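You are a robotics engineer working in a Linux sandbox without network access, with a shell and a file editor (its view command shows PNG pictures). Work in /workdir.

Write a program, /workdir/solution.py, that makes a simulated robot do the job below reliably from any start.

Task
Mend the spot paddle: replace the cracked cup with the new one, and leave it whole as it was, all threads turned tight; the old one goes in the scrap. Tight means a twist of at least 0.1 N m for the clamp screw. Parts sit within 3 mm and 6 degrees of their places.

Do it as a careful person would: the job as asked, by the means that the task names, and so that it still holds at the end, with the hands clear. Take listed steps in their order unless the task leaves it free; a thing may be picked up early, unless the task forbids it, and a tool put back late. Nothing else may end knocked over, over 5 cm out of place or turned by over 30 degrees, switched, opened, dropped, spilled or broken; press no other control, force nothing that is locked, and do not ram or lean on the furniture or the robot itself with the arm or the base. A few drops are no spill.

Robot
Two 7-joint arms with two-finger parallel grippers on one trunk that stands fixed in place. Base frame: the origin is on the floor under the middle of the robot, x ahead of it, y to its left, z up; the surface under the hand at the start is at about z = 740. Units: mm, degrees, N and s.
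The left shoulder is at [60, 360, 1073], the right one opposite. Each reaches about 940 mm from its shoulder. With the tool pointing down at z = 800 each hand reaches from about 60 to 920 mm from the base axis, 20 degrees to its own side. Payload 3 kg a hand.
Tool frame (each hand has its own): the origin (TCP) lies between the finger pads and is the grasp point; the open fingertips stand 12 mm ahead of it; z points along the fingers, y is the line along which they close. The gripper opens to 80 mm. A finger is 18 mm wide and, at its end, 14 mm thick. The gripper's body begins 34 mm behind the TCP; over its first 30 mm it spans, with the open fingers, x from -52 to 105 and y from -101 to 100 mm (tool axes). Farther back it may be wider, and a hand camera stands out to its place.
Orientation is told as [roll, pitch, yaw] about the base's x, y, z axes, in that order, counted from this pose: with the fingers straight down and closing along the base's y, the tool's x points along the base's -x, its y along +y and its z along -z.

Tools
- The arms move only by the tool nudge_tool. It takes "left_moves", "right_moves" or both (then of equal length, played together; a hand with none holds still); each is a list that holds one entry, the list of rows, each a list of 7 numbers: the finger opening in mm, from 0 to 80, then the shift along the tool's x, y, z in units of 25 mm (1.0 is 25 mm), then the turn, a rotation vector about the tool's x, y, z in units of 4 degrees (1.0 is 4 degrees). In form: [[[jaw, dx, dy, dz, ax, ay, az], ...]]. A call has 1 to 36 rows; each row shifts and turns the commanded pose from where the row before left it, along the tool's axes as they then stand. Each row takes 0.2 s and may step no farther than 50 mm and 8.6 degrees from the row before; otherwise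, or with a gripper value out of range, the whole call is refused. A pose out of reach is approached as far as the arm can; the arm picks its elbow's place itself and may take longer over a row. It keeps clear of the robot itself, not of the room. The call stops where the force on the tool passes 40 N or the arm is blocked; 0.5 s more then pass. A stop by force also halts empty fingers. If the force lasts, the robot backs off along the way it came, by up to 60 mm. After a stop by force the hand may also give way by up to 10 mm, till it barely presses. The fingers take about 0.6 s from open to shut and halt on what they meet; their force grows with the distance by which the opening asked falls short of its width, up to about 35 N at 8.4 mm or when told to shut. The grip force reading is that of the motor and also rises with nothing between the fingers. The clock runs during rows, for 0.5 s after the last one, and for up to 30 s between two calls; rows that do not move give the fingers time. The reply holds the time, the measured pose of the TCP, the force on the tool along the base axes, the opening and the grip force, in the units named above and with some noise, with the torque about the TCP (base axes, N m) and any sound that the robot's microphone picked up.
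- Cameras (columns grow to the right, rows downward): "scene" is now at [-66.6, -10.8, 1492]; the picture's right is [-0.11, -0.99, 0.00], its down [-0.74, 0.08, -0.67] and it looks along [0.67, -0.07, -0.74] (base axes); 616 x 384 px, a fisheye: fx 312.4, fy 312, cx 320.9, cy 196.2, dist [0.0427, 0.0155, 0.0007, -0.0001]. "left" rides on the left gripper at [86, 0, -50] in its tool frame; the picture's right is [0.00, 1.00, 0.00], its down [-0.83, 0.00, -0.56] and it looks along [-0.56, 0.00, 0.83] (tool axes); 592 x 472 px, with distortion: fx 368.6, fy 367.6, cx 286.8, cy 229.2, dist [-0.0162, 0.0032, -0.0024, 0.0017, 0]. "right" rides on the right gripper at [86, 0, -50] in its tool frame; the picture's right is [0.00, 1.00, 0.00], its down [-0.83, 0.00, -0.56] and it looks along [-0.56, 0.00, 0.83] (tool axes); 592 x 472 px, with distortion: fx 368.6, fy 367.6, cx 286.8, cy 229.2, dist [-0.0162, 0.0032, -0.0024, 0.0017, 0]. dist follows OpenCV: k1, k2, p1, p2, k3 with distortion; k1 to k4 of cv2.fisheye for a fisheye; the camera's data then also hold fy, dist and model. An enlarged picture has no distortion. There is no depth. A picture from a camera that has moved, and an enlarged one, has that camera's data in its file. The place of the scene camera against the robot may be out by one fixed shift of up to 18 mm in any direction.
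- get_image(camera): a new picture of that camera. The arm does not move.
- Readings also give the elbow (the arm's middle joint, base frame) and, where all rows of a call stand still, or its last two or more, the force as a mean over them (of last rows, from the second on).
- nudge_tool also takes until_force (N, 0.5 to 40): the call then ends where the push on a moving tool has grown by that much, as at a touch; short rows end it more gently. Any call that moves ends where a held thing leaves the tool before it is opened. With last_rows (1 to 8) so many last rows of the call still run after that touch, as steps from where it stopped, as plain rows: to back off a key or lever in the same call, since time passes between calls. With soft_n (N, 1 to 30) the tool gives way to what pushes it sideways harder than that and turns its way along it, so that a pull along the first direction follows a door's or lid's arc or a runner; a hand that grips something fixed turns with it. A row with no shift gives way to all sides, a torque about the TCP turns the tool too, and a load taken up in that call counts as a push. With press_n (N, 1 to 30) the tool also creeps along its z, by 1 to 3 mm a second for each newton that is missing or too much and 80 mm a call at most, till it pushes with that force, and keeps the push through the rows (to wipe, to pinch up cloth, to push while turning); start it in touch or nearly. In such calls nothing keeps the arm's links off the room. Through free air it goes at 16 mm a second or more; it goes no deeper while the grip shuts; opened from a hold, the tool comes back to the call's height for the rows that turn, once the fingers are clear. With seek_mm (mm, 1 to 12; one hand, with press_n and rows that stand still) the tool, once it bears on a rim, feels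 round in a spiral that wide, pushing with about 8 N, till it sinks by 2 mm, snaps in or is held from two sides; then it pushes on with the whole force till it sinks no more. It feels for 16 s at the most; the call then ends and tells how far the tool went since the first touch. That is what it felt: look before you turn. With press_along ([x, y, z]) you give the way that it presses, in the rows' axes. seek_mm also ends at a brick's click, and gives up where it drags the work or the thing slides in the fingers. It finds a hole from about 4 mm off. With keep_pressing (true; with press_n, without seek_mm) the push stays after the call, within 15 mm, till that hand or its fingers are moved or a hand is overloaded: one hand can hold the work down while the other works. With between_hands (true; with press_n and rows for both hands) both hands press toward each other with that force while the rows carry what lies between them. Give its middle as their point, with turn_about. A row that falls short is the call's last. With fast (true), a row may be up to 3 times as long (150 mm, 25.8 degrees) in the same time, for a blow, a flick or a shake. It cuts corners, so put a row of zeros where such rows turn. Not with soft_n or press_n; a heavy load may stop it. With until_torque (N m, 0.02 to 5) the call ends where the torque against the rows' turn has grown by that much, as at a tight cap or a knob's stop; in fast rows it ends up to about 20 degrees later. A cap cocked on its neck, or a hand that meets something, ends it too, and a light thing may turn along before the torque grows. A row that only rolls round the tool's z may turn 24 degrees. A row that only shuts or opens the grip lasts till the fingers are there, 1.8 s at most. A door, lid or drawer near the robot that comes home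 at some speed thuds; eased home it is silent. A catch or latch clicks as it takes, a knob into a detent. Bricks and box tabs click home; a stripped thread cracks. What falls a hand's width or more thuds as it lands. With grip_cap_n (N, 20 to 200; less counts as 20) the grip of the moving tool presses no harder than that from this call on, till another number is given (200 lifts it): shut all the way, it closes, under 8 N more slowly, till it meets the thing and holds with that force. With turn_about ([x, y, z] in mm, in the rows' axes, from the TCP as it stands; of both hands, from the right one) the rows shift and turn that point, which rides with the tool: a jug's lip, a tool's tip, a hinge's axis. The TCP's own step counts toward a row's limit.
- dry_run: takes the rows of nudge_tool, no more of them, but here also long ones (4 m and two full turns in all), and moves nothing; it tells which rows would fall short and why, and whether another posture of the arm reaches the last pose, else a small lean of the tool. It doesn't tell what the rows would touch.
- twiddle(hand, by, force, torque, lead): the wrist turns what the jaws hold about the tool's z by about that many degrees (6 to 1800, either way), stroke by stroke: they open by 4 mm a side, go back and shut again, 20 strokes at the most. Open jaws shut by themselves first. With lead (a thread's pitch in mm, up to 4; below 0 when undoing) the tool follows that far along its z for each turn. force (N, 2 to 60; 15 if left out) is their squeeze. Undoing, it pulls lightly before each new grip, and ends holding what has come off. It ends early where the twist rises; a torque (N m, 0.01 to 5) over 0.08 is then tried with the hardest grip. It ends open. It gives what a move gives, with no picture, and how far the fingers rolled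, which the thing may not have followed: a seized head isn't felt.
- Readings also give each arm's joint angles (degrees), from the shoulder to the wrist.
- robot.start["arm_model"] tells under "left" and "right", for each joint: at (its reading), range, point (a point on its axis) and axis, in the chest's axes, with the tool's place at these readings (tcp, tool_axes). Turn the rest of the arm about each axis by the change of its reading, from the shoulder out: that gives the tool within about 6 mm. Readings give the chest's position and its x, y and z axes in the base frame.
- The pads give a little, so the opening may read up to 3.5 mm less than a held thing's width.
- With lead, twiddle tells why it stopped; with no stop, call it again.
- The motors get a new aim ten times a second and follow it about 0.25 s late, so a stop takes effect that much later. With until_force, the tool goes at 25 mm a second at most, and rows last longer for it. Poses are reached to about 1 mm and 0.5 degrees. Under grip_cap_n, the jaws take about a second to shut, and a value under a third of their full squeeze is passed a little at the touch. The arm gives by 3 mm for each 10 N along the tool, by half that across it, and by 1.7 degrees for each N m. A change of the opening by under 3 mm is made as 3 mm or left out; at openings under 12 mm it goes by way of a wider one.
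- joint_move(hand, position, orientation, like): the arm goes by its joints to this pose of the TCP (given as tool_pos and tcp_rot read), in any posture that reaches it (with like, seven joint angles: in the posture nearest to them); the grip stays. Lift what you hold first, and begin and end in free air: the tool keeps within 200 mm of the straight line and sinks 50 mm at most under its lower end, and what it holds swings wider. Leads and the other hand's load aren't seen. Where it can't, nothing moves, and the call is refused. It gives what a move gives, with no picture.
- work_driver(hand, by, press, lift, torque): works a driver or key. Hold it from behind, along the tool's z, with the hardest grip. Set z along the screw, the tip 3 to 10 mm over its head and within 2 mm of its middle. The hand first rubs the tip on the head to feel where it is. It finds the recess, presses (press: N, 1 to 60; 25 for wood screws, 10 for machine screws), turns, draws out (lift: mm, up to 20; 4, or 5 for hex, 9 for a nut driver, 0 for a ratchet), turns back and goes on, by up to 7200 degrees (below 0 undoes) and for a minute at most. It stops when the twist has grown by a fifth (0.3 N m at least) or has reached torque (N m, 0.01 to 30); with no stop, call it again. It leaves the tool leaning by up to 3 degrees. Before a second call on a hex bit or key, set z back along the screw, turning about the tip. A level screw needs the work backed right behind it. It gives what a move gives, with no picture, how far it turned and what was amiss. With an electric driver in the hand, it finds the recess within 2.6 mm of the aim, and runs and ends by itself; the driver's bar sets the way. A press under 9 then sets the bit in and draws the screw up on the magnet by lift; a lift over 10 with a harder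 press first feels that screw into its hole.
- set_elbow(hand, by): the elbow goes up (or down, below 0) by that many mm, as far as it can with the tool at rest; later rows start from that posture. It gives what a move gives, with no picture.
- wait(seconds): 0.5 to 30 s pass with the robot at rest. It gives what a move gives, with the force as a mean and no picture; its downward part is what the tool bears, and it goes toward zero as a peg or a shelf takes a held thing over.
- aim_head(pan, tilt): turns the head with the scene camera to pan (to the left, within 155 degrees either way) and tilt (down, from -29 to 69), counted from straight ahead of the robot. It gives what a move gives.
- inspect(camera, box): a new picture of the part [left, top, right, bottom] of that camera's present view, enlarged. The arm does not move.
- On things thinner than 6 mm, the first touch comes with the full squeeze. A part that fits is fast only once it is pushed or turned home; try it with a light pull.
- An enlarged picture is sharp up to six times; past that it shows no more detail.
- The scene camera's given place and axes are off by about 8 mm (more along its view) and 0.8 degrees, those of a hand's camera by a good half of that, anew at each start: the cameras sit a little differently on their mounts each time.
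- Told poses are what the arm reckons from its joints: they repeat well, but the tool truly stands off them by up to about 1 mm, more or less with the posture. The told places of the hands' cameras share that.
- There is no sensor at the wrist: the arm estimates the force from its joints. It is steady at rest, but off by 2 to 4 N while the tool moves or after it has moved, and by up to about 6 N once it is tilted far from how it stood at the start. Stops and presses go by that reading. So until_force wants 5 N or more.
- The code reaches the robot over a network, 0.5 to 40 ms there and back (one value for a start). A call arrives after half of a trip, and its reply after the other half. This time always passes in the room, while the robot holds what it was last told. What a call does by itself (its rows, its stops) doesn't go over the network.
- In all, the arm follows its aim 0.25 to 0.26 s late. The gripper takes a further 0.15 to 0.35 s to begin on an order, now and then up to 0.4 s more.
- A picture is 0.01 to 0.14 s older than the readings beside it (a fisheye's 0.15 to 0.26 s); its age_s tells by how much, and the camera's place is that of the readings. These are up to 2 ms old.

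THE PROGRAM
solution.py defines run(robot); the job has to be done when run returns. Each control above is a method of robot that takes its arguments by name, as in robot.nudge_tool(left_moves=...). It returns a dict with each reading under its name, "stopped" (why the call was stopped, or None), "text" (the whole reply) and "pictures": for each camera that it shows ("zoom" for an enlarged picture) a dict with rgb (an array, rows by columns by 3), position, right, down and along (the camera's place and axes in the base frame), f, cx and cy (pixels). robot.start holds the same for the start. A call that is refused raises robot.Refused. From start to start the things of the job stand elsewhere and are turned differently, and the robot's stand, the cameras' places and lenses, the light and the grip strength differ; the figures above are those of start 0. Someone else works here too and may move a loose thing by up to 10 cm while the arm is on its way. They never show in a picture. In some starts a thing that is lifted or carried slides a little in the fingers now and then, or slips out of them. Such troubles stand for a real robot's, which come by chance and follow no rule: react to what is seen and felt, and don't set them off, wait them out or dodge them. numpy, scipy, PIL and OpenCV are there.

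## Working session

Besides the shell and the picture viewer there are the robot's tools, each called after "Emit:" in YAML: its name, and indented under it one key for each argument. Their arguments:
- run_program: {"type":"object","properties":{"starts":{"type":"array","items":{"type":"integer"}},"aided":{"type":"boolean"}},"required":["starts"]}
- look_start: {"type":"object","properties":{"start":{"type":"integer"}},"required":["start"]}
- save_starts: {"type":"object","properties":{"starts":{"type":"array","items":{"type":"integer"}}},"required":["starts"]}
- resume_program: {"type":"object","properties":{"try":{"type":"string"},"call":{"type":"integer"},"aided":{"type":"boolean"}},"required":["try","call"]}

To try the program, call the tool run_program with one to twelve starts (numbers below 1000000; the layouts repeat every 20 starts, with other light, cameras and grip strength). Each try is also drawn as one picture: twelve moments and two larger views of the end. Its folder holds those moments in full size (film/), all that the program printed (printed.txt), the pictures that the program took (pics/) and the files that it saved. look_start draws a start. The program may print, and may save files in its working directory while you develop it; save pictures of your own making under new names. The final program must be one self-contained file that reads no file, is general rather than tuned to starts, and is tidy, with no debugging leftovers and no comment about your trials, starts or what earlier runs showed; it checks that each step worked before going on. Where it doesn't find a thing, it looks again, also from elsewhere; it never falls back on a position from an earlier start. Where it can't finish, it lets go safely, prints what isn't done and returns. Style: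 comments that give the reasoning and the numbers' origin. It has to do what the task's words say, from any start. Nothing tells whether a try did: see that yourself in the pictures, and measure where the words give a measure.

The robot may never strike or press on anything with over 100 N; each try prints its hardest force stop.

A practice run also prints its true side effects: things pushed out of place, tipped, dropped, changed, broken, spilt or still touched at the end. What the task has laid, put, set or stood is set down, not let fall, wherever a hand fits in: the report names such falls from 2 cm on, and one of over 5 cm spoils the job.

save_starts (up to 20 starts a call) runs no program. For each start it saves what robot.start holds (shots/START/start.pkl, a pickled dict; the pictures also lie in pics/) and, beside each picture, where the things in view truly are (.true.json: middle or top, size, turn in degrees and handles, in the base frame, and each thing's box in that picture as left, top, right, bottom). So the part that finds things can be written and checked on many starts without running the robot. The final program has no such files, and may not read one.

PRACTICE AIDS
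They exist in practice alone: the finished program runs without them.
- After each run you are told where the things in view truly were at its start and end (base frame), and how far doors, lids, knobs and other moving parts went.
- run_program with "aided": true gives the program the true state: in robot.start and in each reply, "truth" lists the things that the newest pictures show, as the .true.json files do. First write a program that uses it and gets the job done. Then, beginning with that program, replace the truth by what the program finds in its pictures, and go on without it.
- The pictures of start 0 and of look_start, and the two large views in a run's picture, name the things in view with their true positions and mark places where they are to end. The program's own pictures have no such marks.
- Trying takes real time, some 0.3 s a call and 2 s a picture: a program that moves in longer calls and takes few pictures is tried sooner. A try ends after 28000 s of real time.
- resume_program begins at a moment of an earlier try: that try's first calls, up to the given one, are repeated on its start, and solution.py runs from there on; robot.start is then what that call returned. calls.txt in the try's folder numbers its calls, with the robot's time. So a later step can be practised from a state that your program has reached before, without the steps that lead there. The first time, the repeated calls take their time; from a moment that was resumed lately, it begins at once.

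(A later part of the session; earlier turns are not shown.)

```bash
cd /workdir && sed -n 1,330p src/e_job.py
```

```text
# ----------------------------------------------------------------------- job

HOVER = 45    # above a grasp, the whole part is in the picture
THREAD = 4    # a screw is in by 4 turns of 1 mm
SURE = 0.5    # right poses find 60 to 95 % of their edges and colours, wrong ones under half
# Holes take the pins from 1.3 mm off, so tries 1 mm apart leave no gap.
PECKS = [(0, 0), (0, 0), (0, 1), (0, -1), (1, 0), (-1, 0), (0, 2), (0, -2), (1.5, 1.5), (-1.5, -1.5), (1.5, -1.5), (-1.5, 1.5)]


class Bench:
    """What stands where, and the two arms that work on it."""

    def __init__(self, robot):
        self.robot, self.busy = robot, None
        self.left, self.right = Arm(robot, "left"), Arm(robot, "right")
        self.board, self.stand = Thing("board", BOARD + FITTINGS), Thing("stand", STAND)
        self.carrier, self.tray = Thing("carrier", CARRIER), Thing("scrap tray", TRAY, twins=spins(4))
        self.old, self.new = cup_part("cracked cup", YELLOW), cup_part("new cup", BLUE)
        # The cup's wall leaves no room for a finger beside the strip, except at its end;
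        # opened to 28 mm, that finger can feel the cup's flange.
        self.strip = flat_part("pad strip", slat(5, BLACK), 44, [-5, 0.9], (-46, -25, 0, 25), 28)
        self.bar = flat_part("clamp bar", slat(9, STEEL), 49, [-2.5, 4.5, 1], (0, -20, 20, -42))
        self.cover = flat_part("screw cover", COVER, 59, [2, 6], (0, -20, 20, -42))
        self.screws = [screw_part("left screw", 1), screw_part("right screw", -1)]
        stack = [self.old, self.strip, self.bar, *self.screws, self.cover]
        for part in stack:
            part.place = self.seat_of(part)
        self.driver, self.home = screwdriver(), None
        self.things = [self.board, self.stand, self.carrier, self.tray, self.driver, self.new, *stack]
        self.taken = Shape()  # places on the board that turned out not to be free

    # ------------------------------------------------------------ the scene

    def seat_of(self, part):
        """Strip and bar slide the last 7 mm down the pins alone, which lets the fingers hold them that much deeper."""
        return Place(self.carrier, part.seat, PIN_TOP - part.seat[2, 3], fall=7 if part in (self.strip, self.bar) else 0.7)

    def shape_of(self, thing):
        """Its shape with all that sits on it."""
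        return thing.shape + union(part.shape.at(part.place.offset) for part in self.things if part.place and part.place.base is thing)

    def around(self, *spared):
        """All that is known to stand there, but for these things and those in the hands."""
        spared += (self.left.load, self.right.load)
        pairs = [(thing, thing.place.base if thing.place else thing) for thing in self.things]
        return TABLE + union(thing.shape.at(thing.where) for thing, base in pairs
                             if base.pose is not None and not base.lost and thing not in spared and base not in spared)

    def obstacles(self, *spared):
        return self.around(*spared) + LEAFLET.at(self.board.pose)

    def go(self, arm, goal):
        """Takes an arm over everything to a pose, with the other one out of the way."""
        if self.busy not in (None, arm):
            self.park(self.busy)
        self.busy = arm
        # Each hand spans 200 mm, and a load sticks out beyond that.
        if norm((self.left.aim if arm is self.right else self.right.aim)[:2, 3] - goal[:2, 3]) < 260:
            return False
        ceiling = self.around().points[:, 2].max(initial=BOARD_TOP + PIN_TOP) + 10
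        for higher in 0, 40:
            if arm.travel(goal, ceiling + higher):
                return True
            arm.move(raised(arm.aim, 40))
        return False

    def park(self, arm):
        self.busy = None
        arm.travel(pose(420, 560 * arm.side, 1050) @ DOWN, BOARD_TOP + 130)

    # -------------------------------------------------------------- looking

    def orbit(self, arm, point, distance):
        """Three views of a point from three sides."""
        views, middle = [], arm.wrist_middle(point)
        for yaw in sorted((middle - 85, middle, middle + 85), reverse=arm.yaw > middle):
            goal = arm.lookout(point, distance, yaw)
            while self.board.pose is not None and arm.body.at(goal).room(self.obstacles()) < 25:
                goal = raised(goal, 20)
            self.go(arm, goal)
            views.append(arm.view())
        return views

    def calibrate(self, arm):
        """Finds carrier and board, and by them how the camera sits on this hand and tints its pictures."""
        shape = self.shape_of(self.carrier)
        for x, y in (500, 0), (550, 150), (550, -150), (400, 0), (650, 0):
            point = np.array([x, y, BOARD_TOP])
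            self.go(arm, arm.lookout(point, 450, 0))
            views = [arm.view()]
            floor = TABLE.at(pose(z=8))
            C = search(self.old.shape.at(self.old.seat) + COVER.at(self.cover.seat), [SAME], views, floor, point, 400)
            if C is None:
                continue
            C = level(C)
            views += self.orbit(arm, carry(C, np.array([-15, 0, 40])), 200)

            # Each view alone puts the carrier somewhere; the right mount makes them agree.
            def seen(view, p, T):
                return view.pose @ inv(view.pose @ nudge(p[:6])) @ T
            singly = [refine(shape, C, [view], [8, 8, 5, 0.7, 0.7, 1], Shape()) for view in views]
            marks = shape.points[::40]
            p = least_squares(lambda p: np.r_[
                np.concatenate([(view.pixels(marks, seen(view, p, C @ pose(*p[6:]))) - view.pixels(marks, T)).ravel() / 5
                                for view, T in zip(views, singly)]),
                p / [5, 5, 5, 0.6, 0.6, 0.6, 20, 20, 0.5, 5]], np.zeros(10), loss="soft_l1").x
            fix, C = nudge(p[:6]), C @ pose(*p[6:])
            for view in views:
                view.pose = view.pose @ fix

            # Then all edges of all views settle mount, carrier and board together.
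            board = BOARD + FITTINGS + STAND.at(STAND_AT)
            B = C @ inv(CARRIER_AT)
            if support(board, B, views, shape.at(C))[0] < SURE:
                B = refine(board, B, views, [50, 50, 0.3, 0.1, 0.1, 8], shape.at(C))
            p = adjust([(view, what, lambda p, view=view, T=T, k=k: seen(view, p, T @ pose(*p[k:k + 4])))
                        for view in views for what, T, k in ((shape, C, 6), (board, B, 10))],
                       np.zeros(14), [4, 4, 4, 0.5, 0.5, 0.5] + [3, 3, 0.3, 1] * 2, Shape(), (5, 4, 3, 2, 1.5))
            C, B = C @ pose(*p[6:10]), B @ pose(*p[10:])
            for view in views:
                view.pose = view.pose @ nudge(p[:6])
            if min(support(shape, C, views, Shape())[0], support(board, B, views, shape.at(C))[0]) > SURE:
                arm.mount = arm.mount @ fix @ nudge(p[:6])
                arm.cast = np.median(np.concatenate([view.tints_at(view.pixels(view.shown(BOARD, B, shape.at(C)).spots[:, :3], B))
                                                     for view in views]), axis=0) - COLOURS[SLATE, :3]
                self.carrier.pose, self.board.pose, self.stand.pose = C, B, B @ STAND_AT
                return
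        raise Trouble("the paddle was not found")

    def fit(self, thing, views, start=None, doubt=(3, 3, 0.5, 0.5, 0.5, 2)):
        """Corrects a thing's pose by the views; False if they don't show it there."""
        if thing is self.stand:
            start, doubt = self.board.pose @ STAND_AT, (1.1, 1.1, 0.2, 0.1, 0.1, 0.3)
        elif start is None:
            start = thing.pose
            if thing in (self.carrier, self.tray):
                start, doubt = level(start), (3, 3, 0.3, 0.2, 0.2, 1.5)
        shape, around = self.shape_of(thing), self.around(thing)
        T = refine(shape, start, views, doubt, around)
        edges, colours = support(shape, T, views, around)
        # A flat part finds its long edges also when it is far off along them.
        if edges < (0.75 if thing in (self.strip, self.bar, self.cover) else SURE) or colours < SURE:
            return False
        if thing is self.driver:  # it is round, so its roll means nothing
            T = T @ turn(x=-np.degrees(np.arctan2(T[2, 1], T[2, 2])))
        thing.pose, thing.lost = T, False
        return True

    def seek(self, thing, views, point, radius):
        """Searches the views for a thing; of its twin poses, the one nearest to the last is kept."""
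        T = search(self.shape_of(thing), thing.lies, views, self.around(thing), point, radius)
        if T is not None and thing.pose is not None:
            T = min((T @ twin for twin in thing.twins), key=lambda T: apart(T, thing.pose)[1])
        return T

    def find(self, arm, thing, haunts=()):
        """Looks for a thing where it was last, then over ever more of the table."""
        points = [carry(self.board.pose, np.array([x, y, 20]))
                  for x, y in ((0, 0), (60, 200), (-100, 180), (-100, -180), (60, -200), (-200, 0), (0, 380), (0, -380))]
        if thing.pose is not None:
            last = np.r_[carry(thing.pose, thing.shape.middle)[:2], BOARD_TOP + 20]
            points = [last] + sorted(points, key=lambda point: norm(point - last))
        for point in points:
            views, shape, around = self.orbit(arm, point, 260), self.shape_of(thing), self.around(thing)
            found = [refine(shape, T, views, [2] * 6, around) for T in haunts] + [self.seek(thing, views, point, 170)]
            shares = [0 if T is None else np.prod(support(shape, T, views, around)) for T in found]
            T = found[np.argmax(shares)]
            if max(shares) > 0.3 and self.fit(thing, self.orbit(arm, carry(T, shape.middle), 170), T, [2] * 6):
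                return
        raise Trouble(f"the {thing.name} was not found")

    def survey(self):
        """Finds the loose things."""
        middle = self.board.pose[:3, 3]
        self.go(self.left, self.left.lookout(middle + [40, 0, 0], 450, 0))
        views = [self.left.view()]
        for thing in self.tray, self.new, self.driver:
            T = self.seek(thing, views, middle, 450)
            if T is None or not self.fit(thing, views, thing.lying(T), (3, 3, 0.3, 0.3, 0.3, 2)):
                thing.pose = T
                self.find(self.left, thing)

    # ------------------------------------------------------ moving the parts

    def room(self, arm, T, grip, obstacles):
        """The room for the hand, open and shut, that holds a thing at T in this way."""
        body = hand(grip.opening) + hand(grip.width)
        return body.at(T @ grip.tool).room(obstacles) if arm.reaches(T @ grip.tool) else -np.inf

    def choose_grip(self, arm, thing, place):
        """The first grip with room both here and at the place; else the one with most room here."""
        obstacles, T = self.obstacles(thing), thing.where
        rooms = {grip: self.room(arm, T, grip, obstacles) for grip in thing.grips}
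        for twin in thing.twins:
            for grip in thing.grips:
                if rooms[grip] > 0.3 and self.room(arm, place.release @ twin, grip, obstacles) > 0:
                    return grip
        grip = max(thing.grips, key=lambda grip: min(rooms[grip], 1))
        if rooms[grip] < -2:
            raise Trouble(f"the {thing.name} lies so that it cannot be grasped")
        return grip

    def choose_twin(self, arm, thing, grip, place):
        """The way round that leaves the hand most room at the place; 1 mm is enough."""
        obstacles = self.obstacles(thing)
        return max(thing.twins, key=lambda twin: round(min(1, self.room(arm, place.release @ twin, grip, obstacles)), 1))

    def spare_place(self, arm, thing):
        """A free pair of rests, else a free patch of the board, that the hand can get at."""
        if thing in self.screws:
            return Place(self.stand, STAND_HOLES[self.screws.index(thing)], 23, fall=4)
        if thing is self.driver:
            return self.home
        height = -thing.shape.points[:, 2].min()
        patches = [pose(x, y, height, yaw) for yaw in (0, 90, -90, 180) for x in range(-150, 160, 20) for y in range(-270, 280, 20)]
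        here = inv(self.board.pose) @ thing.where
        patches.sort(key=lambda T: norm(T[:2, 3] - here[:2, 3]) + abs(heading(T)))
        obstacles, loose = self.obstacles(thing), self.obstacles(thing, self.board) + self.taken
        fittings = FITTINGS.at(self.board.pose)
        for offset in RESTS * (thing in (self.cover, self.bar, self.strip)) + patches:
            T, shape = self.board.pose @ offset, thing.shape.at(offset)
            inside = np.all(abs(shape.points[:, :2]) < [170, 290])
            if (inside and shape.at(self.board.pose).room(loose if offset[2, 3] == 8 else loose + fittings) > 7
                    and (not arm.load or self.room(arm, T, arm.grip, obstacles) > -1)
                    and any(self.room(arm, T, grip, obstacles) > 0.3 for grip in thing.grips)):
                return Place(self.board, offset, play=np.inf)
        raise Trouble(f"there is no free place for the {thing.name}")

    def confirm(self, arm, thing, place):
        """Measures a place with the hand still empty, since the thing will hide much of it.

        The hand looks from where it will come with the thing, so that the camera's errors cancel.
        """
        for searched in False, True:
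            if place.base.lost:
                self.find(arm, place.base)
            grip = self.choose_grip(arm, thing, place)
            self.go(arm, raised(place.pose, place.depth + HOVER) @ self.choose_twin(arm, thing, grip, place) @ grip.tool)
            place.base.lost = not (self.fit(place.base, [arm.view()]) or searched)
            if not place.base.lost:
                return

    def locate(self, arm, thing, place, haunts):
        """Brings the open hand over a thing and measures where that is.  Gives the grip to take it by."""
        whole = thing.place.base if thing.place else thing
        for searched in False, True:
            for lost in place.base, whole:
                if lost.lost:
                    self.find(arm, lost, haunts if lost is thing else ())
            grip = self.choose_grip(arm, thing, place)
            arm.jaw = grip.opening
            if not self.go(arm, thing.where @ grip.tool @ pose(z=-HOVER)):
                raise Mishap(f"the hand did not get to the {thing.name}")
            views = [arm.view()]
            whole.lost = not (self.fit(whole, views) or searched or whole is self.stand)
            if whole is thing and not thing.lost and place.base in (self.carrier, self.tray) and norm((thing.pose - place.pose)[:3, 3]) < 20:
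                place.base.lost = not (self.fit(place.base, views) or searched)
            if not (whole.lost or place.base.lost):
                return grip

    def pick(self, arm, thing, grip):
        T = thing.where
        goal = T @ grip.tool
        arm.jaw = grip.opening
        arm.move(goal @ pose(z=-16))
        short = arm.lower(goal @ pose(z=-2))
        if short < 1.5:
            # Where the tips have to get within a hair of something, they feel for it.
            near = self.room(arm, raised(T, -1.5), grip, self.obstacles(thing)) < 0
            short = arm.touch(raised(goal, -0.9)) if near else 0
            short *= short > -1.6  # else they felt nothing
            arm.move(raised(goal, short), 1.5, free=False)
        if short > 2.5:
            raise Mishap(f"the fingers met something beside the {thing.name}")
        arm.grip = Grip(inv(T) @ arm.pose, grip.opening, grip.width)
        arm.set_jaw(0)
        thing.loosen()
        if not arm.grasps():
            raise Mishap(f"the fingers missed the {thing.name}")
        # The fingers centre the thing between them and turn it square to them.
        slid = as_nudge(inv(grip.tool) @ arm.grip.tool) * [1, 0, 1, 0, 1, 0]
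        arm.load, arm.grip.tool = thing, grip.tool @ nudge(slid)
        # What jams on the pins takes the carrier along, which drags the arm down by 4 mm
        # or more.  The cover is pulled briskly, so that the carrier's inertia helps.
        goal = arm.aim
        for height in 9, 18, 27, 36:
            if not arm.move(raised(goal, height), 9 if thing is self.cover else 4.5, free=False) or arm.lag < -3:
                arm.load = None
                arm.lower(goal)
                raise Mishap(f"the {thing.name} did not come free")
        arm.heard = ""

    def put(self, arm, place):
        """Lines the load up over a place and lowers it; where it misses, it is tried a little aside."""
        thing = arm.load
        if thing is self.driver:
            return self.lay_down(arm)
        twin = self.choose_twin(arm, thing, arm.grip, place)
        for peck in PECKS if place.play < 3 else PECKS[:1]:
            self.line_up(arm, place, twin)
            grip = arm.grip.tool
            end = place.pose @ pose(*peck) @ twin @ grip
            for height in 6, 3:
                arm.move(raised(end, place.depth + height), rest=1)
            if place.base is self.carrier and norm(grip[:2, 3]) > 10:
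                # Held beside its holes, a part that misses the pins tips in the
                # fingers under less force than the arm can feel.  But it shows.
                arm.lower(raised(end, max(place.depth - 6, place.fall)))
                arm.check_grip()
            if apart(grip, arm.grip.tool)[1] < 2.5 and arm.lower(raised(end, place.fall)) < 1.8:
                arm.load, thing.pose = None, place.pose @ twin
                return self.let_go(arm)
            arm.move(raised(arm.aim, place.depth + 5), 4)
        self.avoid(thing, place)
        raise Mishap(f"the {thing.name} did not go into its place")

    def line_up(self, arm, place, twin):
        """Brings the load 16 mm over the way in, and measures it and the place till both stay as they are."""
        thing = arm.load

        def over():
            return raised(place.pose, place.depth + 16) @ twin @ arm.grip.tool
        for _ in range(4):
            goal = over()
            # A hand that leans much sees too little of the carrier, and has little room there.
            if (self.room(arm, place.release @ twin, arm.grip, self.obstacles()) < -1.5
                    or place.base is self.carrier and tilt(goal) < 170):
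                raise Mishap(f"the {thing.name} has to be taken another way")
```

```bash
cd /workdir && sed -n 330,650p src/e_job.py
```

```text
                raise Mishap(f"the {thing.name} has to be taken another way")
            if not self.go(arm, goal):
                self.avoid(thing, place)
                raise Mishap(f"the hand did not get the {thing.name} to its place")
            arm.check_grip()
            # A cup hides all of the carrier, and the other parts too much of it to trust a wide correction.
            if place.play < 3 and thing is not self.new:
                seen = self.fit(place.base, [arm.view()], place.base.pose, (0.6, 0.6, 0.2, 0.1, 0.1, 0.4))
                if not seen and place.base is self.carrier:
                    raise Mishap("the carrier is not where it was")
            if max(apart(goal, over())) < 4:
                return

    def avoid(self, thing, place):
        if place.base is self.board:
            self.taken += thing.shape.at(place.pose)

    def let_go(self, arm):
        """Opens the fingers and draws them straight back."""
        arm.set_jaw(max(arm.grip.opening if arm.grip else 18, arm.jaw))
        arm.move(arm.aim @ pose(z=-30))

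    def recover(self, arm, mishap):
        print(f"Trying again: {mishap}.")
        if not arm.load:
            self.let_go(arm)

    def bring(self, arm, thing, place):
        """Gets a thing to a place, whatever happens on the way.  Each round begins with a look."""
        haunts, doubtful = [thing.where, place.pose], [place]
        for _ in range(10):
            try:
                if arm.load:
                    self.put(arm, self.spare_place(arm, thing))
                if thing.lost:
                    self.find(arm, thing, haunts)
                for other in doubtful:
                    if other.base in (self.carrier, self.tray):
                        self.confirm(arm, thing, other)
                doubtful = []
                grip = self.locate(arm, thing, place, haunts)
                if not thing.place and place.holds(thing):
                    thing.place = place if place.play < 3 else None
                    return
                self.pick(arm, thing, grip)
                self.put(arm, place)
            except Mishap as mishap:
                self.recover(arm, mishap)
                doubtful = [place] if place.base is self.carrier or thing is self.driver else [self.seat_of(thing), place]
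        raise Trouble(f"the {thing.name} could not be put in its place")

    def mouth_of(self, screw):
        """Where it stands on its thread before that has taken."""
        return Place(self.carrier, raised(screw.seat, THREAD), 23 - THREAD)

    def set_aside(self, arm, thing):
        self.bring(arm, thing, self.spare_place(arm, thing))

    def seat(self, thing):
        self.bring(self.left, thing, self.seat_of(thing))

    def close_up(self):
        """The cover rests on its catch, 1 mm high, and snaps past it at 12 to 20 N.  11 mm of push are about 30 N."""
        arm = self.left
        self.seat(self.cover)
        arm.set_jaw(0)
        for y in 0, 25, -25:
            top = self.cover.where @ pose(0, y, 12 + 12, -90) @ DOWN
            if self.go(arm, raised(top, 5)):
                arm.move(raised(top, -11), 0.7, rest=2, free=False)
                arm.move(raised(top, 15), 4)
            if "snap" in arm.heard:
                return
        raise Trouble("the cover did not snap home")

    def scrap(self):
        """The cup's middle, 41 mm from its holes, goes over the middle of the tray's 4 mm floor."""
        obstacles = self.obstacles(self.old)
        places = [Place(self.tray, spin @ pose(41, 0, 4 + 22.7), 21, 15) for spin in spins(4)]
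        self.bring(self.right, self.old, max(places, key=lambda place: min(1, self.room(self.right, place.pose, self.old.grips[0], obstacles))))

    # ----------------------------------------------------------- the screws

    def straddle(self, screw, yaw):
        """Sets the open fingers round a screw in the carrier, their tips 0.9 mm over the bar."""
        arm, tool = self.right, screw.seat @ pose(0, 0, 12, yaw) @ DOWN
        arm.grip = screw.grips[0]
        for _ in range(4):
            arm.set_jaw(arm.grip.opening)
            self.go(arm, raised(self.carrier.pose @ tool, HOVER))
            if not self.fit(self.carrier, [arm.view()]):
                self.find(arm, self.carrier)
                continue
            goal = self.carrier.pose @ tool
            arm.move(raised(goal, 12))
            bar = arm.lower(raised(goal, 3)) + 3
            bar = arm.touch(goal) if bar < 4.5 else bar
            if abs(bar) < 2:
                arm.move(raised(goal, bar + 2), 2, free=False)
                arm.move(raised(goal, bar + 0.9), 2)
                return
        raise Trouble(f"the fingers did not get round the {screw.name}")

    def spin(self, screw, way, strokes):
        """Turns a screw with the finger tips, 80 degrees a stroke: more would meet a pin.  Ends gripping it."""
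        arm, step = self.right, way * np.array([0, 0, 20 / 360, 0, 0, 20])
        stroke = [(0, step)] * 4 + [(18, STILL)] + [(18, -step)] * 4 + [(0, STILL)]
        for _ in range(10):
            self.straddle(screw, 90 + 40 * way)
            going = arm.set_jaw(0) and arm.grasps()
            while going and strokes > 0:
                going = arm.send(stroke * 3) and arm.grasps() and apart(arm.pose, arm.aim)[0] < 2.5
                strokes -= 3 if going else 1
            if going:
                return
        raise Trouble(f"the {screw.name} could not be turned")

    def undo(self, screw):
        """4 turns are 18 strokes.  A screw that is free follows a lift of 3 mm."""
        arm = self.right
        for strokes in 21, 6, 6, 6:
            self.spin(screw, -1, strokes)
            grasp = arm.aim
            arm.move(raised(grasp, 3), 1.5, free=False)
            free = arm.lag > -1.5 and arm.grasps()
            arm.move(grasp, 1.5, free=False)
            if free:
                self.let_go(arm)
                screw.place = self.mouth_of(screw)
                return self.set_aside(arm, screw)
        raise Trouble(f"the {screw.name} did not come loose")

    def proud(self):
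        """How far the head just let go of stands above the bar, felt with shut fingers.  It is 4 mm high."""
        arm, grasp = self.right, self.right.pose
        arm.set_jaw(18)
        arm.move(raised(grasp, 12))
        arm.set_jaw(0)
        height = arm.touch(raised(grasp, 4 - 0.9))
        arm.move(raised(grasp, 30))
        return height

    def run_in(self, screw):
        """Turns a screw down onto the bar with the finger tips."""
        self.bring(self.right, screw, self.mouth_of(screw))
        for strokes in 21, 9, 9, 9:
            self.spin(screw, 1, strokes)
            if self.proud() < 1:
                screw.place = self.seat_of(screw)
                return
        raise Trouble(f"the {screw.name} did not go down")

    # ------------------------------------------------------ the screwdriver

    def swing(self, arm, angle, rise):
        """Turns the screwdriver about its tip, which is held up; it pivots between the pads as the hand comes upright."""
        start, hinge = arm.aim, arm.aim @ inv(arm.grip.tool) @ pose(TIP)
        lean = as_nudge(inv(start) @ pose(*start[:3, 3], heading(start)) @ DOWN)
        for t in np.linspace(0.1, 1, 10):
            T = raised(hinge @ turn(y=t * angle) @ pose(-TIP), t * rise)
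            goal = start @ nudge(t * lean)
            goal[:3, 3] = carry(T, arm.grip.tool[:3, 3] * [1, 1, 1 - t])
            if not arm.move(goal, 6, free=False):
                break
        arm.grip = Grip(inv(T) @ arm.aim, arm.grip.opening, arm.grip.width)

    def stand_up(self, arm):
        """Gets the screwdriver, which was picked up lying, in line with the fingers.

        Its tip is led along the board, 30 degrees downward, into the corner at
        the stand's far side.  That holds it, and 5 N turn it in the grip.
        """
        def aslant(back):
            return self.stand.pose @ pose(8.5 + 2 + back, 0, 2, 180) @ turn(y=30) @ pose(-TIP) @ arm.grip.tool
        if not self.go(arm, raised(aslant(15), 35)):
            raise Mishap("the hand did not get the screwdriver to the stand")
        arm.move(raised(aslant(15), -2), 3, free=False)
        arm.move(aslant(0), 3, free=False)
        self.swing(arm, 60, 6)
        arm.move(pose(6) @ arm.aim)

    def lay_down(self, arm):
        """Sets the tip down, 65 degrees steep at most, and lowers the handle about it, the last 20 mm by feel."""
        along = inv(arm.grip.tool)[:3, 0]
        steep = np.clip(np.degrees(np.arctan2(along[2], abs(along[0]))), 11, 65)
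        aslant = level(self.home.pose) @ pose(TIP, 0, 2) @ turn(y=steep) @ pose(-TIP)
        if not self.go(arm, raised(aslant @ arm.grip.tool, 25)):
            raise Mishap("the hand did not get the screwdriver to its place")
        arm.check_grip()
        arm.move(aslant @ arm.grip.tool, 2, free=False)
        self.swing(arm, 11 - steep, 0)
        arm.lower(raised(arm.aim, self.home.pose[2, 3] - 2 - arm.aim[2, 3]))
        arm.load, self.driver.pose = None, self.home.pose
        self.let_go(arm)

    def poise(self, point, height, yaw):
        """The hand's pose, at that yaw, that has the screwdriver upright over a point of the carrier."""
        tool = turn(y=90) @ pose(-TIP) @ self.right.grip.tool
        return raised(pose(*carry(self.carrier.pose, np.array(point)), yaw - heading(tool)) @ tool, height)

    def gauge(self, yaw):
        """One picture doesn't tell how far the tip stands out, so that is felt on the middle of the bar."""
        arm, bar = self.right, (0, 0, 58)
        self.go(arm, self.poise(bar, 25, yaw))
        if arm.check_grip() < SURE or tilt(self.poise(bar, 0, yaw)) < 165:
            raise Mishap("the screwdriver is not in line with the fingers")
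        if not self.fit(self.carrier, [arm.view()]):
            self.carrier.lost = True
            raise Mishap("the carrier is not where it was")
        arm.move(self.poise(bar, 12, yaw))
        longer = arm.lower(self.poise(bar, -12, yaw)) - 12
        arm.grip.tool = pose(-longer) @ arm.grip.tool
        arm.move(self.poise(bar, 12, yaw), 4)

    def strain(self, angle):
        """Turns the bit on by an angle, and eases it back by 3 degrees, which is within its play.

        Gives the twist that this relieves: the wrist's estimate drifts too much to be read by itself.
        """
        arm, way, twists = self.right, np.sign(angle), []
        for by in angle + 3 * way, -3 * way:
            about_bit = inv(arm.grip.tool) @ turn(x=by / 3) @ arm.grip.tool
            arm.send([(0, as_nudge(about_bit))] * 3)
            twists.append(arm.reading("wrist_torque")[2])
        return twists[0] - twists[1]

    def drive(self, screw, way):
        """Tightens a screw to 0.25 N m or a little more, or (way -1) breaks it loose.

        The bit drops into the cross within 90 degrees, and 40 more from the
        seat make that twist.  The threads bear three times as much.
        """
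        arm = self.right
        yaw = arm.wrist_middle(self.carrier.pose[:3, 3]) + 90 * way
        for peck in PECKS:
            self.gauge(yaw)
            head = screw.seat[:3, 3] + [*peck, 4]
            self.go(arm, self.poise(head, 7, yaw))
            if arm.check_grip(lathe(BLADE), [[1, 0.5, 0.1, 0.5, 1, 0.1]]) < SURE:
                continue
            self.fit(self.carrier, [arm.view()], doubt=(0.6, 0.6, 0.2, 0.1, 0.1, 0.4))
            arm.move(self.poise(head, 3, yaw), rest=1)
            # The cross is 3 mm deep, and 3 mm more press with 10 N.
            arm.move(self.poise(head, -6, yaw), 1, free=False)
            # A single reading is good to 0.1 N m only, so three more have to bear it out.
            tight = any(self.strain(12 * way) > 0.25 and np.mean([self.strain(way) for _ in range(3)]) > 0.25 for _ in range(15))
            arm.move(raised(arm.aim, 20), 3)
            if tight or way < 0:
                return
        raise Trouble(f"the {screw.name} did not get tight")

    def use_driver(self, screws, way):
        """Fetches the screwdriver, works these screws, and lays it back where it was taken from."""
        arm, driver, screws = self.right, self.driver, list(screws)
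        for _ in range(6):
            try:
                if self.carrier.lost:
                    self.find(arm, self.carrier)
                grip = self.locate(arm, driver, self.home or Place(driver, SAME), ())
                self.home = self.home or Place(self.board, inv(self.board.pose) @ driver.lying(driver.pose), play=15, turn=10)
                self.pick(arm, driver, grip)
                self.stand_up(arm)
                while screws:
                    self.drive(screws[0], way)
                    screws.pop(0)
            except Mishap as mishap:
                self.recover(arm, mishap)
            if self.home:
                self.bring(arm, driver, self.home)
            if not screws:
                return
        raise Trouble("the screwdriver could not be worked")

    def leave(self):
        """Sets down what is still held, opens the hands and takes them away."""
        for arm in self.left, self.right:
            if arm is not self.busy:
                continue
            try:
                if arm.load:
                    self.put(arm, self.spare_place(arm, arm.load))
            except (Mishap, Trouble):
                if arm.load:
                    arm.lower(raised(arm.aim, BOARD_TOP - arm.body.at(arm.aim).points[:, 2].min()))
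            arm.load = None
            self.let_go(arm)
            self.park(arm)


def run(robot):
    bench = Bench(robot)
    left, right, screws = bench.left, bench.right, bench.screws
    steps = [("clear the view", bench.park, left),
             ("find the paddle with the right hand", bench.calibrate, right),
             ("find the paddle with the left hand", bench.calibrate, left),
             ("find the scrap tray, the new cup and the screwdriver", bench.survey),
             ("take the cover off", bench.set_aside, left, bench.cover),
             *[(f"take the {screw.name} out", bench.undo, screw) for screw in screws],
             *[(f"take the {part.name} off", bench.set_aside, left, part) for part in (bench.bar, bench.strip)],
             ("scrap the cracked cup", bench.scrap),
             *[(f"fit the {part.name}", bench.seat, part) for part in (bench.new, bench.strip, bench.bar)],
             *[(f"run the {screw.name} in", bench.run_in, screw) for screw in screws],
             ("tighten the screws", bench.use_driver, screws, 1),
             ("press the cover on", bench.close_up)]
    try:
        while steps:
            _, step, *arguments = steps[0]
            step(*arguments)
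            steps.pop(0)
        print("The paddle is mended.")
    except (Mishap, Trouble, robot.Refused) as reason:
        print(f"Giving up: {reason}. Not done: {'; '.join(step[0] for step in steps)}.")
    finally:
        bench.leave()
```

```bash
cd /workdir && cat src/c_vision.py; cat src/x_dev.py src/y_short.py src/y_pivot.py
```

```text
# -------------------------------------------------------------------- vision

class View:
    """A picture without distortion, and the pose that it was taken from."""

    def __init__(self, picture, camera, hiding, cast):
        rgb = np.asarray(picture["rgb"], np.uint8)
        self.focal = np.array([picture["f"], picture.get("fy", picture["f"])])
        self.centre = np.array([picture["cx"], picture["cy"]])
        self.size = np.array(rgb.shape[1::-1])
        if picture.get("dist") is not None:
            K = np.r_[np.c_[np.diag(self.focal), self.centre], [[0, 0, 1]]]
            maps = cv2.initUndistortRectifyMap(K, np.array(picture["dist"]), None, K, tuple(self.size), cv2.CV_32FC1)
            rgb = cv2.remap(rgb, *maps, cv2.INTER_CUBIC, borderMode=cv2.BORDER_REPLICATE)
        self.rgb = cv2.GaussianBlur(rgb.astype(np.float32), (0, 0), 0.7)
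        self.pose, self.hiding = camera, hiding  # the latter rides in front of the camera
        red, green, blue = np.moveaxis(np.log(self.rgb + 4), 2, 0)
        self.tints = np.dstack([red - green, blue - green, np.log(self.rgb.mean(2) + 4)]) - np.float32(cast)
        # Most of a picture is flat, so the median slope measures its grain.
        self.grain = float(np.median(norm(np.gradient(self.rgb[::4], axis=1), axis=2)))

    def pixels(self, points, T=SAME):
        """Where points, given in the frame T, fall in the picture."""
        seen = carry(inv(self.pose) @ T, points)
        return seen[:, :2] / np.maximum(seen[:, 2:], 1) * self.focal + self.centre

    def rays(self, uv):
        """The way through each pixel, in the base frame, for 1 mm of depth."""
        return np.c_[(uv - self.centre) / self.focal, np.ones(len(uv))] @ self.pose[:3, :3].T

    def inside(self, uv):
        return np.all((uv > 4) & (uv < self.size - 5), axis=-1)

    def depths(self, uv, solids):
        """How deep in the picture each pixel meets the first solid."""
        rays, depths = self.rays(uv).T.astype(np.float32), np.full(len(uv), 5000.0)
        for S, half in solids + self.hiding.solids:
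            eye, way = carry(inv(S), self.pose[:3, 3]), np.float32(S[:3, :3].T) @ rays + 1e-9
            # Solids are shrunk a little, or each would hide its own edges.
            a, b = (np.float32(side * (half - 0.7) - eye)[:, None] / way for side in (-1, 1))
            enter, leave = np.minimum(a, b).max(0), np.maximum(a, b).min(0)
            depths = np.where((enter > 0) & (enter < leave), np.minimum(depths, enter), depths)
        return depths

    def shown(self, shape, T, around):
        """The part of a shape that this view can see."""
        eye = carry(inv(T), self.pose[:3, 3])[None]
        kept = []
        for rows, margin in (shape.edges, 0), (shape.spots, 1.5):  # a colour is not read right beside another thing
            solids = [(T @ S, half) for S, half in shape.solids] + [(S, half + margin) for S, half in around.solids]
            rows = rows[facing(rows, eye)[0]]
            uv, depth = self.pixels(rows[:, :3], T), carry(inv(self.pose) @ T, rows[:, :3])[:, 2]
            kept.append(rows[self.inside(uv) & (depth > 0) & (depth < self.depths(uv, solids) + 0.1)])
        return Shape(*kept)

    def tints_at(self, uv):
        u, v = uv.round().astype(int).T
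        return self.tints[v, u]

    def match(self, edges, T, reach):
        """For each edge point the picture's likeliest edge within `reach` pixels.

        Gives its place, the direction across it, and a weight from 0 to 1.
        """
        uv = self.pixels(edges[:, :3], T)
        along = self.pixels(edges[:, :3] + 0.1 * edges[:, 3:6], T) - uv
        along /= norm(along, axis=1, keepdims=True) + 1e-9
        across = along[:, ::-1] * [1, -1]
        if not len(uv):
            return uv, across, np.zeros(0)
        offsets = np.arange(-reach - 1, reach + 1.1, 0.5)
        lines = uv[:, None] + offsets[:, None] * across[:, None]
        profile = sum(cv2.remap(self.rgb, (lines + s * along[:, None]).astype(np.float32), None, cv2.INTER_CUBIC,
                                borderMode=cv2.BORDER_REPLICATE) for s in (-1.5, 0, 1.5)) / 3
        slope = norm(profile[:, 2:] - profile[:, :-2], axis=2)
        before, peak, after = slope[:, :-2], slope[:, 1:-1], slope[:, 2:]
        strength = (peak - 2 * self.grain).clip(0) * ((peak >= before) & (peak > after))
        strength /= strength + 3 * self.grain + 2
        best = np.arange(len(uv)), np.argmax(strength / (1 + 2 * (offsets[2:-2] / reach) ** 2), 1)
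        between = (after - before)[best] / (2 * peak - before - after)[best].clip(1e-6) / 4
        return uv + (offsets[2:-2][best[1]] + between.clip(-0.3, 0.3))[:, None] * across, across, strength[best]


def facing(rows, eyes):
    """For each eye, which edge points or spots are turned its way."""
    def front(k):
        return eyes @ rows[:, k:k + 3].T > np.sum(rows[:, :3] * rows[:, k:k + 3], 1)
    if rows.shape[1] == 7:
        return front(3)
    return np.where(rows[:, 12] > 0, front(6) != front(9), front(6) | front(9))


def likeness(tints, colour):
    """1 for the very colour, 0 at the edge of its range, -1 for another one."""
    colour = COLOURS[np.int_(colour)]
    return (1 - np.sum(((tints - colour[..., :3]) / colour[..., 3:]) ** 2, axis=-1)).clip(-1)


class Judge:
    """Weighs what one view says for or against many poses of a shape at once."""

    def __init__(self, view, shape, around, near=None):
        """With no pose `near`, edges that the things around account for don't count."""
        self.view = view
        if near is not None:
            shape = view.shown(shape, near, around)
        every = 1 + len(shape.edges) // (200 if near is not None else 500)
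        self.edges, self.spots = (random.permutation(rows)[::every] for rows in (shape.edges, shape.spots))
        grid = np.mgrid[2:view.size[1] + 2:4, 2:view.size[0] + 2:4]
        self.depth = view.depths(grid[::-1].reshape(2, -1).T, around.solids).reshape(grid.shape[1:])
        dx, dy = (cv2.Sobel(view.rgb, cv2.CV_32F, *order) for order in ((1, 0), (0, 1)))
        # Sobel's kernel multiplies the slope by 8.
        self.lines = cv2.Canny(np.int16(dx), np.int16(dy), 8 * (1 + view.grain), 8 * (2 + 2 * view.grain), L2gradient=True)
        if near is None:
            known = view.shown(around, SAME, Shape()).edges
            ends = np.stack([view.pixels(known[:, :3] + s * known[:, 3:6]) for s in (-2, 2)], 1)
            cv2.polylines(self.lines, list(ends.round().astype(np.int32)), False, 0, 4)
        # For 8 directions, how far each pixel is from an edge that runs that way.
        runs = np.arctan2(2 * np.sum(dx * dy, 2), np.sum(dx * dx - dy * dy, 2)) / np.pi * 4 + 4
        self.distances = np.array([cv2.distanceTransform(np.uint8((self.lines == 0) | (abs((runs - k + 4) % 8 - 4) > 0.9)),
                                                         cv2.DIST_L2, 3) for k in range(8)])

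    def cast(self, rows, C):
        """The rows seen at the poses C (camera frame): pose, row, place, pixel."""
        i, j = np.nonzero(facing(rows, -np.einsum("nij,ni->nj", C[:, :3, :3], C[:, :3, 3])))
        seen = (C[:, :3, :3] @ rows[:, :3].T)[i, :, j] + C[i, :3, 3]
        uv = (seen[:, :2] / seen[:, 2:].clip(1) * self.view.focal + self.view.centre + 0.5).astype(int)
        keep = np.flatnonzero(self.view.inside(uv))
        keep = keep[seen[keep, 2] < self.depth[uv[keep, 1] // 4, uv[keep, 0] // 4] + 3]
        return i[keep], j[keep], seen[keep], uv[keep]

    def rate(self, poses, slack):
        """The evidence for each pose, if edges may be off by `slack` mm."""
        C = inv(self.view.pose) @ poses
        i, j, seen, uv = self.cast(self.edges, C)
        way = (C[:, :3, :3] @ self.edges[:, 3:6].T)[i, :, j]
        way = way[:, :2] * seen[:, 2:] - seen[:, :2] * way[:, 2:]
        runs = np.round(np.arctan2(way[:, 1], way[:, 0]) / np.pi * 8).astype(int) % 8
        off = self.distances[runs, uv[:, 1], uv[:, 0]] / (2 + slack * self.view.focal[0] / seen[:, 2])
        # Faint edges are often missed, so a miss weighs less than a hit; and
        # with much slack a hit says little.
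        marks = np.bincount(i, (0.7 - off).clip(-0.3), len(poses)) / (1 + slack / 3)
        i, j, _, uv = self.cast(self.spots, C)
        return marks + np.bincount(i, likeness(self.view.tints_at(uv), self.spots[j, 6]), len(poses))


def scatter(poses, middle, doubt):
    """The poses, each moved at random by about `doubt`, along and about the base's axes."""
    moves = nudge(random.normal(size=(len(poses), 6)) * doubt)
    centres = poses[:, :3, :3] @ middle + poses[:, :3, 3]
    moves[:, :3, 3] += centres - np.einsum("nij,nj->ni", moves[:, :3, :3], centres)
    return moves @ poses


def climb(judges, poses, middle, doubt, climbers):
    """Lets the best poses climb in ever smaller steps, ever fewer of them; best first."""
    doubt = np.array(doubt, float)
    poses = poses[:, None]
    for step in range(14):
        slack = doubt[:3].max()
        marks = np.concatenate([sum(judge.rate(some, slack) for judge in judges)
                                for some in np.array_split(poses.reshape(-1, 4, 4), 1 + poses.size // 8000)]).reshape(poses.shape[:2])
        order = np.argsort(-marks.max(1))[:max(4, int(climbers * 0.8 ** step))]
        best = poses[order, marks.argmax(1)[order]]
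        poses = scatter(np.repeat(best, 16, 0), middle, doubt).reshape(-1, 16, 4, 4)
        poses[:, 0] = best
        doubt *= 0.82
    return best


def adjust(sightings, p, doubt, around, reaches=(5, 3, 2, 1.5)):
    """Improves the numbers p till they lay the shapes' edges on the pictures' edges.

    `sightings` are (view, shape, function from p to the shape's pose);
    `doubt` tells how far from 0 each number may well be.
    """
    prior = np.diag(np.array(doubt, float) ** -2)
    shown = [view.shown(shape, where(p), around).edges for view, shape, where in sightings]
    for reach in reaches:
        errors, slopes, weights = [], [], []
        for (view, _, where), edges in zip(sightings, shown):
            found, across, weight = view.match(edges, where(p), reach)
            off = [np.sum((view.pixels(edges[:, :3], where(q)) - found) * across, 1) for q in (p, *(p + 0.01 * np.eye(len(p))))]
            errors.append(off[0])
            slopes.append((np.transpose(off[1:]) - off[0][:, None]) / 0.01)
            weights.append(weight)
        error, slope, weight = map(np.concatenate, (errors, slopes, weights))
        step = np.zeros(len(p))
        for _ in range(4):
            # Stray matches fade out.  Neighbouring points err alike, so each
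            # counts as if it were good to 1.5 pixels only.
            trust = weight / (1 + ((error + slope @ step) / (0.3 * reach)) ** 2) ** 2 / 1.5 ** 2
            step = -np.linalg.solve(slope.T * trust @ slope + prior, slope.T * trust @ error + prior @ p)
        p = p + step
    return p


def support(shape, T, views, around):
    """The shares of the edges and of the colours that are seen where they should be."""
    edges, colours = [], []
    for view in views:
        shown = view.shown(shape, T, around)
        found, _, weight = view.match(shown.edges, T, 2)
        edges += list((norm(found - view.pixels(shown.points, T), axis=1) < 1.2) & (weight > 0.1))
        colours += list(likeness(view.tints_at(view.pixels(shown.spots[:, :3], T)), shown.spots[:, 6]) > 0)
    # A glimpse of a few points proves nothing.
    return sum(edges) / max(len(edges), 25), (sum(colours) + 3) / (len(colours) + 3)


def refine(shape, T, views, doubt, around, pivot=None):
    """The pose near T that suits the views best.

    `doubt` is along the base's axes and about them, through `pivot` or the shape's middle.
    """
    pivot = carry(T, shape.middle) if pivot is None else pivot
    centre, starts = pose(*pivot), [STILL]

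    def where(p):
        return centre @ nudge(p) @ inv(centre) @ T
    if max(doubt[:3]) > 1:
        judges = [Judge(view, shape, around, T) for view in views]
        found = climb(judges, where(random.normal(size=(200, 6)) * doubt), shape.middle, np.multiply(doubt, 0.5), 12)
        starts += [as_nudge(inv(centre) @ best @ inv(T) @ centre) for best in found]
    # Walls show two edges 3 mm apart, so only a close look tells the right start from its neighbour.
    found = [where(adjust([(view, shape, where) for view in views], p, doubt, around)) for p in starts]
    return max(found, key=lambda T: support(shape, T, views, around)[0])


def guesses(judge, shape, colour, attitudes, centre, radius, count):
    """Poses that put a spot of the shape on a pixel of its colour near an unexplained edge."""
    view = judge.view
    v, u = np.nonzero((likeness(view.tints, colour) > 0.2) & (judge.distances.min(0) < 6))
    rays = view.rays(np.c_[u, v])
    points = view.pose[:3, 3] + rays * judge.depth[v // 4, u // 4, None]
    near = np.flatnonzero((norm(points[:, :2] - centre[:2], axis=1) < radius) & (points[:, 2] < BOARD_TOP + 80))
    if not len(near):
        return np.zeros((0, 4, 4))
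    near, spins = random.choice(near, count), np.zeros((count, 6))
    spins[:, 5] = random.uniform(0, 360, count)
    poses = nudge(spins) @ attitudes[random.integers(len(attitudes), size=count)]
    spots = shape.spots[shape.spots[:, 6] == colour]
    upper = np.argmax((poses[:, 2, :3] @ spots[:, 3:6].T > 0.5) + random.random((count, len(spots))), axis=1)
    spots = np.einsum("nij,nj->ni", poses[:, :3, :3], spots[upper, :3])
    # The shape's lowest point is as high as what the pixel would show without it.
    heights = spots[:, 2] - np.min(poses[:, 2, :3] @ shape.points[::7].T, axis=1)
    poses[:, :3, 3] = points[near] + rays[near] * (heights / rays[near, 2])[:, None] - spots
    return poses


def search(shape, attitudes, views, around, centre, radius):
    """The likeliest pose within `radius` of a point, or None; `attitudes` are the ways the shape may lie."""
    judges = [Judge(view, shape.outside(), around) for view in views]
    cases = list(product(judges, set(judges[0].spots[:, 6])))
    poses = np.concatenate([guesses(judge, shape, colour, np.array(attitudes), centre, radius, 12000 // len(cases))
                            for judge, colour in cases])
    if not len(poses):
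        return None
    # What has only one way to lie stands flat on the board.
    size = np.ptp(shape.points, axis=0).max() / 16
    rise, lean = (size / 2, 4) if len(attitudes) > 1 else (0.7, 0.3)
    found = climb(judges, poses, shape.middle, [size, size, rise, lean, lean, 8], 60)
    found = [refine(shape, T, views, [1, 1, 1, lean, lean, 2], around) for T in found]
    # A pose that is sunk into something else has only borrowed its edges.
    found = [T for T in found if np.mean(around.distances(carry(T, shape.points)) < -2.5) < 0.1]
    return max(found, key=lambda T: sum(judge.rate(T[None], 0)[0] for judge in judges), default=None)


# ---- development only: logging, and staged drops
import pickle, io, time, traceback
from PIL import Image
DROP = None
LOG = open('log.txt', 'w', buffering=1); _print = print
def log(*a): _print(*a, file=LOG)
def print(*a): _print(f"[{ST['t']:.0f}s #{ST['n']}]", *a); log('!!', *a)
ST = dict(t=0, n=0, truth=[], k=0, bench=None)
np.set_printoptions(suppress=True, precision=1, linewidth=200)
class Log:
    def __init__(s, robot): s.r = robot; s.start = robot.start; s.Refused = robot.Refused
    def __getattr__(s, name):
        def call(**kw):
            if DROP and name == 'nudge_tool': r = DROP(s.r, kw) or s.r.nudge_tool(**kw)
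            else: r = getattr(s.r, name)(**kw)
            ST['grip'] = max(ST.get('grip', 0), r.get('right_grasp_force', 0)); ST['n'] += 1; ST['t'] = r.get('time', ST['t']); ST['truth'] = r.get('truth', ST['truth'])
            if name not in ('get_image', 'inspect'):
                h = 'right' if 'right_moves' in kw or kw.get('hand') == 'right' else 'left'
                log(f"  {ST['n']} {r['time']} {h[0]} {r[h+'_tool_pos']} {r[h+'_tcp_rot']} F{r[h+'_wrist_force']} T{r[h+'_wrist_torque'][2]} {[t['yaw'] for t in ST['truth'] if t['name'] == 'clamp screw']} gap {r[h+'_finger_gap']} j7 {r[h+'_joint angles'][6]}",
                    (r['stopped'] or '').replace('the force on the tool', 'F').replace('stopped in ', '')[:70], r.get('heard', ''))
                if name == 'twiddle': log('TWIDDLE', r['stopped'], r.get('fingers rolled'), r.get('strokes'), [(t['centre'][1], t['yaw']) for t in ST['truth'] if t['name'] == 'clamp screw'])
            return r
        return call
def terr(thing, T):
    names = {'carrier': 'paddle carrier', 'scrap tray': 'red scrap tray', 'pad strip': 'rubber pad strip', 'left screw': 'clamp screw', 'right screw': 'clamp screw', 'screwdriver': 'cross screwdriver'}
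    c = [t for t in ST['truth'] if t['name'] == names.get(thing.name, thing.name) and 'centre' in t]
    if not c: return ''
    m = carry(T, thing.shape.middle); t = min(c, key=lambda t: norm(m - t['centre']))
    return f"ERR {m - t['centre']} yaw {(heading(T) - t['yaw']) % 180 - 90:.1f} tilt {tilt(T):.0f}/{t['tilt']}"
def overlay(view, shape, T, around):
    im = np.clip(view.rgb, 0, 255).astype('uint8').copy(); e = view.shown(shape, T, around).edges
    if len(e):
        uv = view.pixels(e[:, :3], T); f, ac, w = view.match(e, T, 2); ok = (norm(f - uv, axis=1) < 1.2) & (w > .1)
        for u, o in zip(uv, ok): cv2.circle(im, tuple(np.round(u * 16).astype(int)), 12, (0, 255, 0) if o else (255, 0, 0), -1, cv2.LINE_AA, 4)
    return im
def snap_shot(tag, views, shape, T, around):
    ST['k'] += 1; Image.fromarray(np.hstack([overlay(v, shape, T, around) for v in views])).save(f"v{ST['k']:03d}_{tag.replace(' ', '')}.jpg", quality=88); return ST['k']
def flat(s): return s.edges, s.spots, s.solids
def png(p):
    p = dict(p); b = io.BytesIO(); Image.fromarray(np.asarray(p['rgb'], np.uint8)).save(b, 'png', compress_level=1); p['rgb'] = b.getvalue(); return p
def dump(tag, views, **kw):
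    pickle.dump(dict(views=[(png(v.raw), v.pose, flat(v.hiding), v.rawcast) for v in views], truth=ST['truth'], **kw), open(f"d{ST['k']:03d}_{tag.replace(' ', '')}.pkl", 'wb'))
_vi = View.__init__
def _v(self, picture, camera, hiding, cast): _vi(self, picture, camera, hiding, cast); self.raw = picture; self.rawcast = cast
View.__init__ = _v
_support = support; SUP = []
def support(shape, T, views, around):
    r = _support(shape, T, views, around); SUP.append((r, shape, T, views, around)); del SUP[:-4]; return r
_fit = Bench.fit
def fit(self, thing, views, *a, **k):
    old = thing.pose; ok = _fit(self, thing, views, *a, **k); r, shape, T, _, around = SUP[-1]
    n = snap_shot(thing.name + ('' if ok else 'X'), views, shape, T, around)
    if not ok or len(views) > 1: dump('fit' + thing.name, views, name=thing.name, start=a[0] if a else old, T=T, shape=flat(shape), around=flat(around))
    log(f"FIT v{n} {thing.name} {ok} {r[0]:.2f} {r[1]:.2f} at {as_nudge(T)}", '' if old is None else f"moved {as_nudge(inv(old) @ T)}", terr(thing, T)); return ok
Bench.fit = fit
_seek = Bench.seek
def seek(self, thing, views, point, radius):
    t0 = time.process_time(); T = _seek(self, thing, views, point, radius); around = self.around(thing); shape = self.shape_of(thing)
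    n = snap_shot('seek' + thing.name, views, shape, SAME if T is None else T, around)
    if len(views) > 1: dump('seek' + thing.name, views, name=thing.name, T=T, point=point, radius=radius, shape=flat(shape), around=flat(around))
    log(f"SEEK v{n} {thing.name}", None if T is None else (as_nudge(T), np.round(_support(shape, T, views, around), 2).tolist(), terr(thing, T)), round(time.process_time() - t0, 1)); return T
Bench.seek = seek
_cg = Arm.check_grip
def check_grip(self, *a):
    old = self.grip.tool; r = _cg(self, *a); _, shape, _, views, _ = SUP[-1]; n = snap_shot('held' + self.load.name, views, shape, inv(self.grip.tool), Shape())
    if _support(shape, inv(self.grip.tool), views, Shape())[0] < 0.6 or self.load.name == 'screwdriver': dump('held' + self.load.name, views, name=self.load.name, old=old, tool=self.pose)
    log(f"HELD v{n} {self.load.name}", round(float(_support(shape, inv(self.grip.tool), views, Shape())[0]), 2), as_nudge(inv(old) @ self.grip.tool), terr(self.load, self.pose @ inv(self.grip.tool)), *(['tip', carry(inv(self.grip.tool), np.array([TIP, 0, 0])), 'grasp', inv(self.grip.tool)[:3, 3]] if self.load.name == 'screwdriver' else []))
    return r
Arm.check_grip = check_grip
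def traced(name):
    f = getattr(Bench, name)
    def g(self, *a, **k):
        ST['bench'] = self
        log(f"> {name}", *[x.name if hasattr(x, 'name') else f"{x.base.name} {as_nudge(x.offset)}" if isinstance(x, Place) else as_nudge(x.tool) if isinstance(x, Grip) else x for x in a if not isinstance(x, list)]); return f(self, *a, **k)
    setattr(Bench, name, g)
for _n in 'calibrate bring pick put find confirm spin straddle stand_up lay_down gauge drive use_driver'.split(): traced(_n)
_proud = Bench.proud
def proud(self):
    h = _proud(self); log('PROUD', round(h, 1), 'grip', ST.get('grip')); return h
Bench.proud = proud
_strain = Bench.strain
def strain(self, a):
    r = _strain(self, a); log('STRAIN', a, round(r, 2), [t['yaw'] for t in ST['truth'] if t['name'] == 'clamp screw']); return r
Bench.strain = strain
STAGE = 0
RNG = np.random.default_rng(int(time.time() * 1000) % 2 ** 31)
_send = Arm.send
def send(self, steps, free=False, **o):
    if ST.get('armed') and self.load and free and len(steps) > 7:
        ST['armed'] = False; k = int(RNG.integers(1, len(steps) - 5)); log('STAGED drop at row', k, 'of', len(steps))
        steps = steps[:k] + [(min(80, self.grip.width + 16), v) for _, v in steps[k:k + 3]] + [(min(80, self.grip.width + 16), STILL)] * 3 + [(0, STILL)] * 5
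    return _send(self, steps, free, **o)
Arm.send = send
_pick = Bench.pick
def pick(self, arm, thing, grip):
    ST['armed'] = False; _pick(self, arm, thing, grip); ST['armed'] = thing not in self.screws and ST.pop('fresh', False) and RNG.random() < STAGE
Bench.pick = pick
_bring = Bench.bring
def bring(self, *a): ST['fresh'] = True; return _bring(self, *a)
Bench.bring = bring
_run = run
def run(robot):
    t0 = time.process_time()
    try: _run(Log(robot))
    except Exception: _print(traceback.format_exc()[-900:])
    _print('cpu', round(time.process_time() - t0))

def _run(robot):
    b = Bench(robot); b.park(b.left); b.calibrate(b.right); b.calibrate(b.left); b.survey(); b.set_aside(b.left, b.cover)
    try: b.use_driver(b.screws, 1)
    finally: b.leave()

def tru(b, tag):
    arm = b.right; b.robot.get_image(camera='right'); t = [t for t in ST['truth'] if 'screwdriver' in t['name']]
    if t: log('TRU', tag, carry(inv(arm.pose), np.array(t[0]['centre'], float)), t[0]['tilt'], 'gap', arm.gap, 'model', carry(inv(arm.grip.tool), np.array([70, 0, 0])), 'tip', carry(inv(arm.grip.tool), np.array([TIP, 0, 0])))
def _run(robot):
    b = Bench(robot); b.park(b.left); b.calibrate(b.right); arm, d = b.right, b.driver
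    d.pose = d.lying(b.board.pose @ pose(-120, -258))
    for k in range(3):
        try:
            grip = b.locate(arm, d, b.home or Place(d, SAME), ())
            b.home = b.home or Place(b.board, inv(b.board.pose) @ d.lying(d.pose), play=15, turn=10)
            b.pick(arm, d, grip); tru(b, f'picked')
            b.stand_up(arm); tru(b, '   up')
            b.go(arm, b.poise((0, 0, 58), 40, 180)); arm.check_grip(); tru(b, '   over')
            if k == 0:
                for _ in range(10): b.strain(12)
                for _ in range(6): b.strain(1)
                tru(b, '   twisted')
        except Mishap as m: b.recover(arm, m)
        b.bring(arm, d, b.home)
    b.leave()
```

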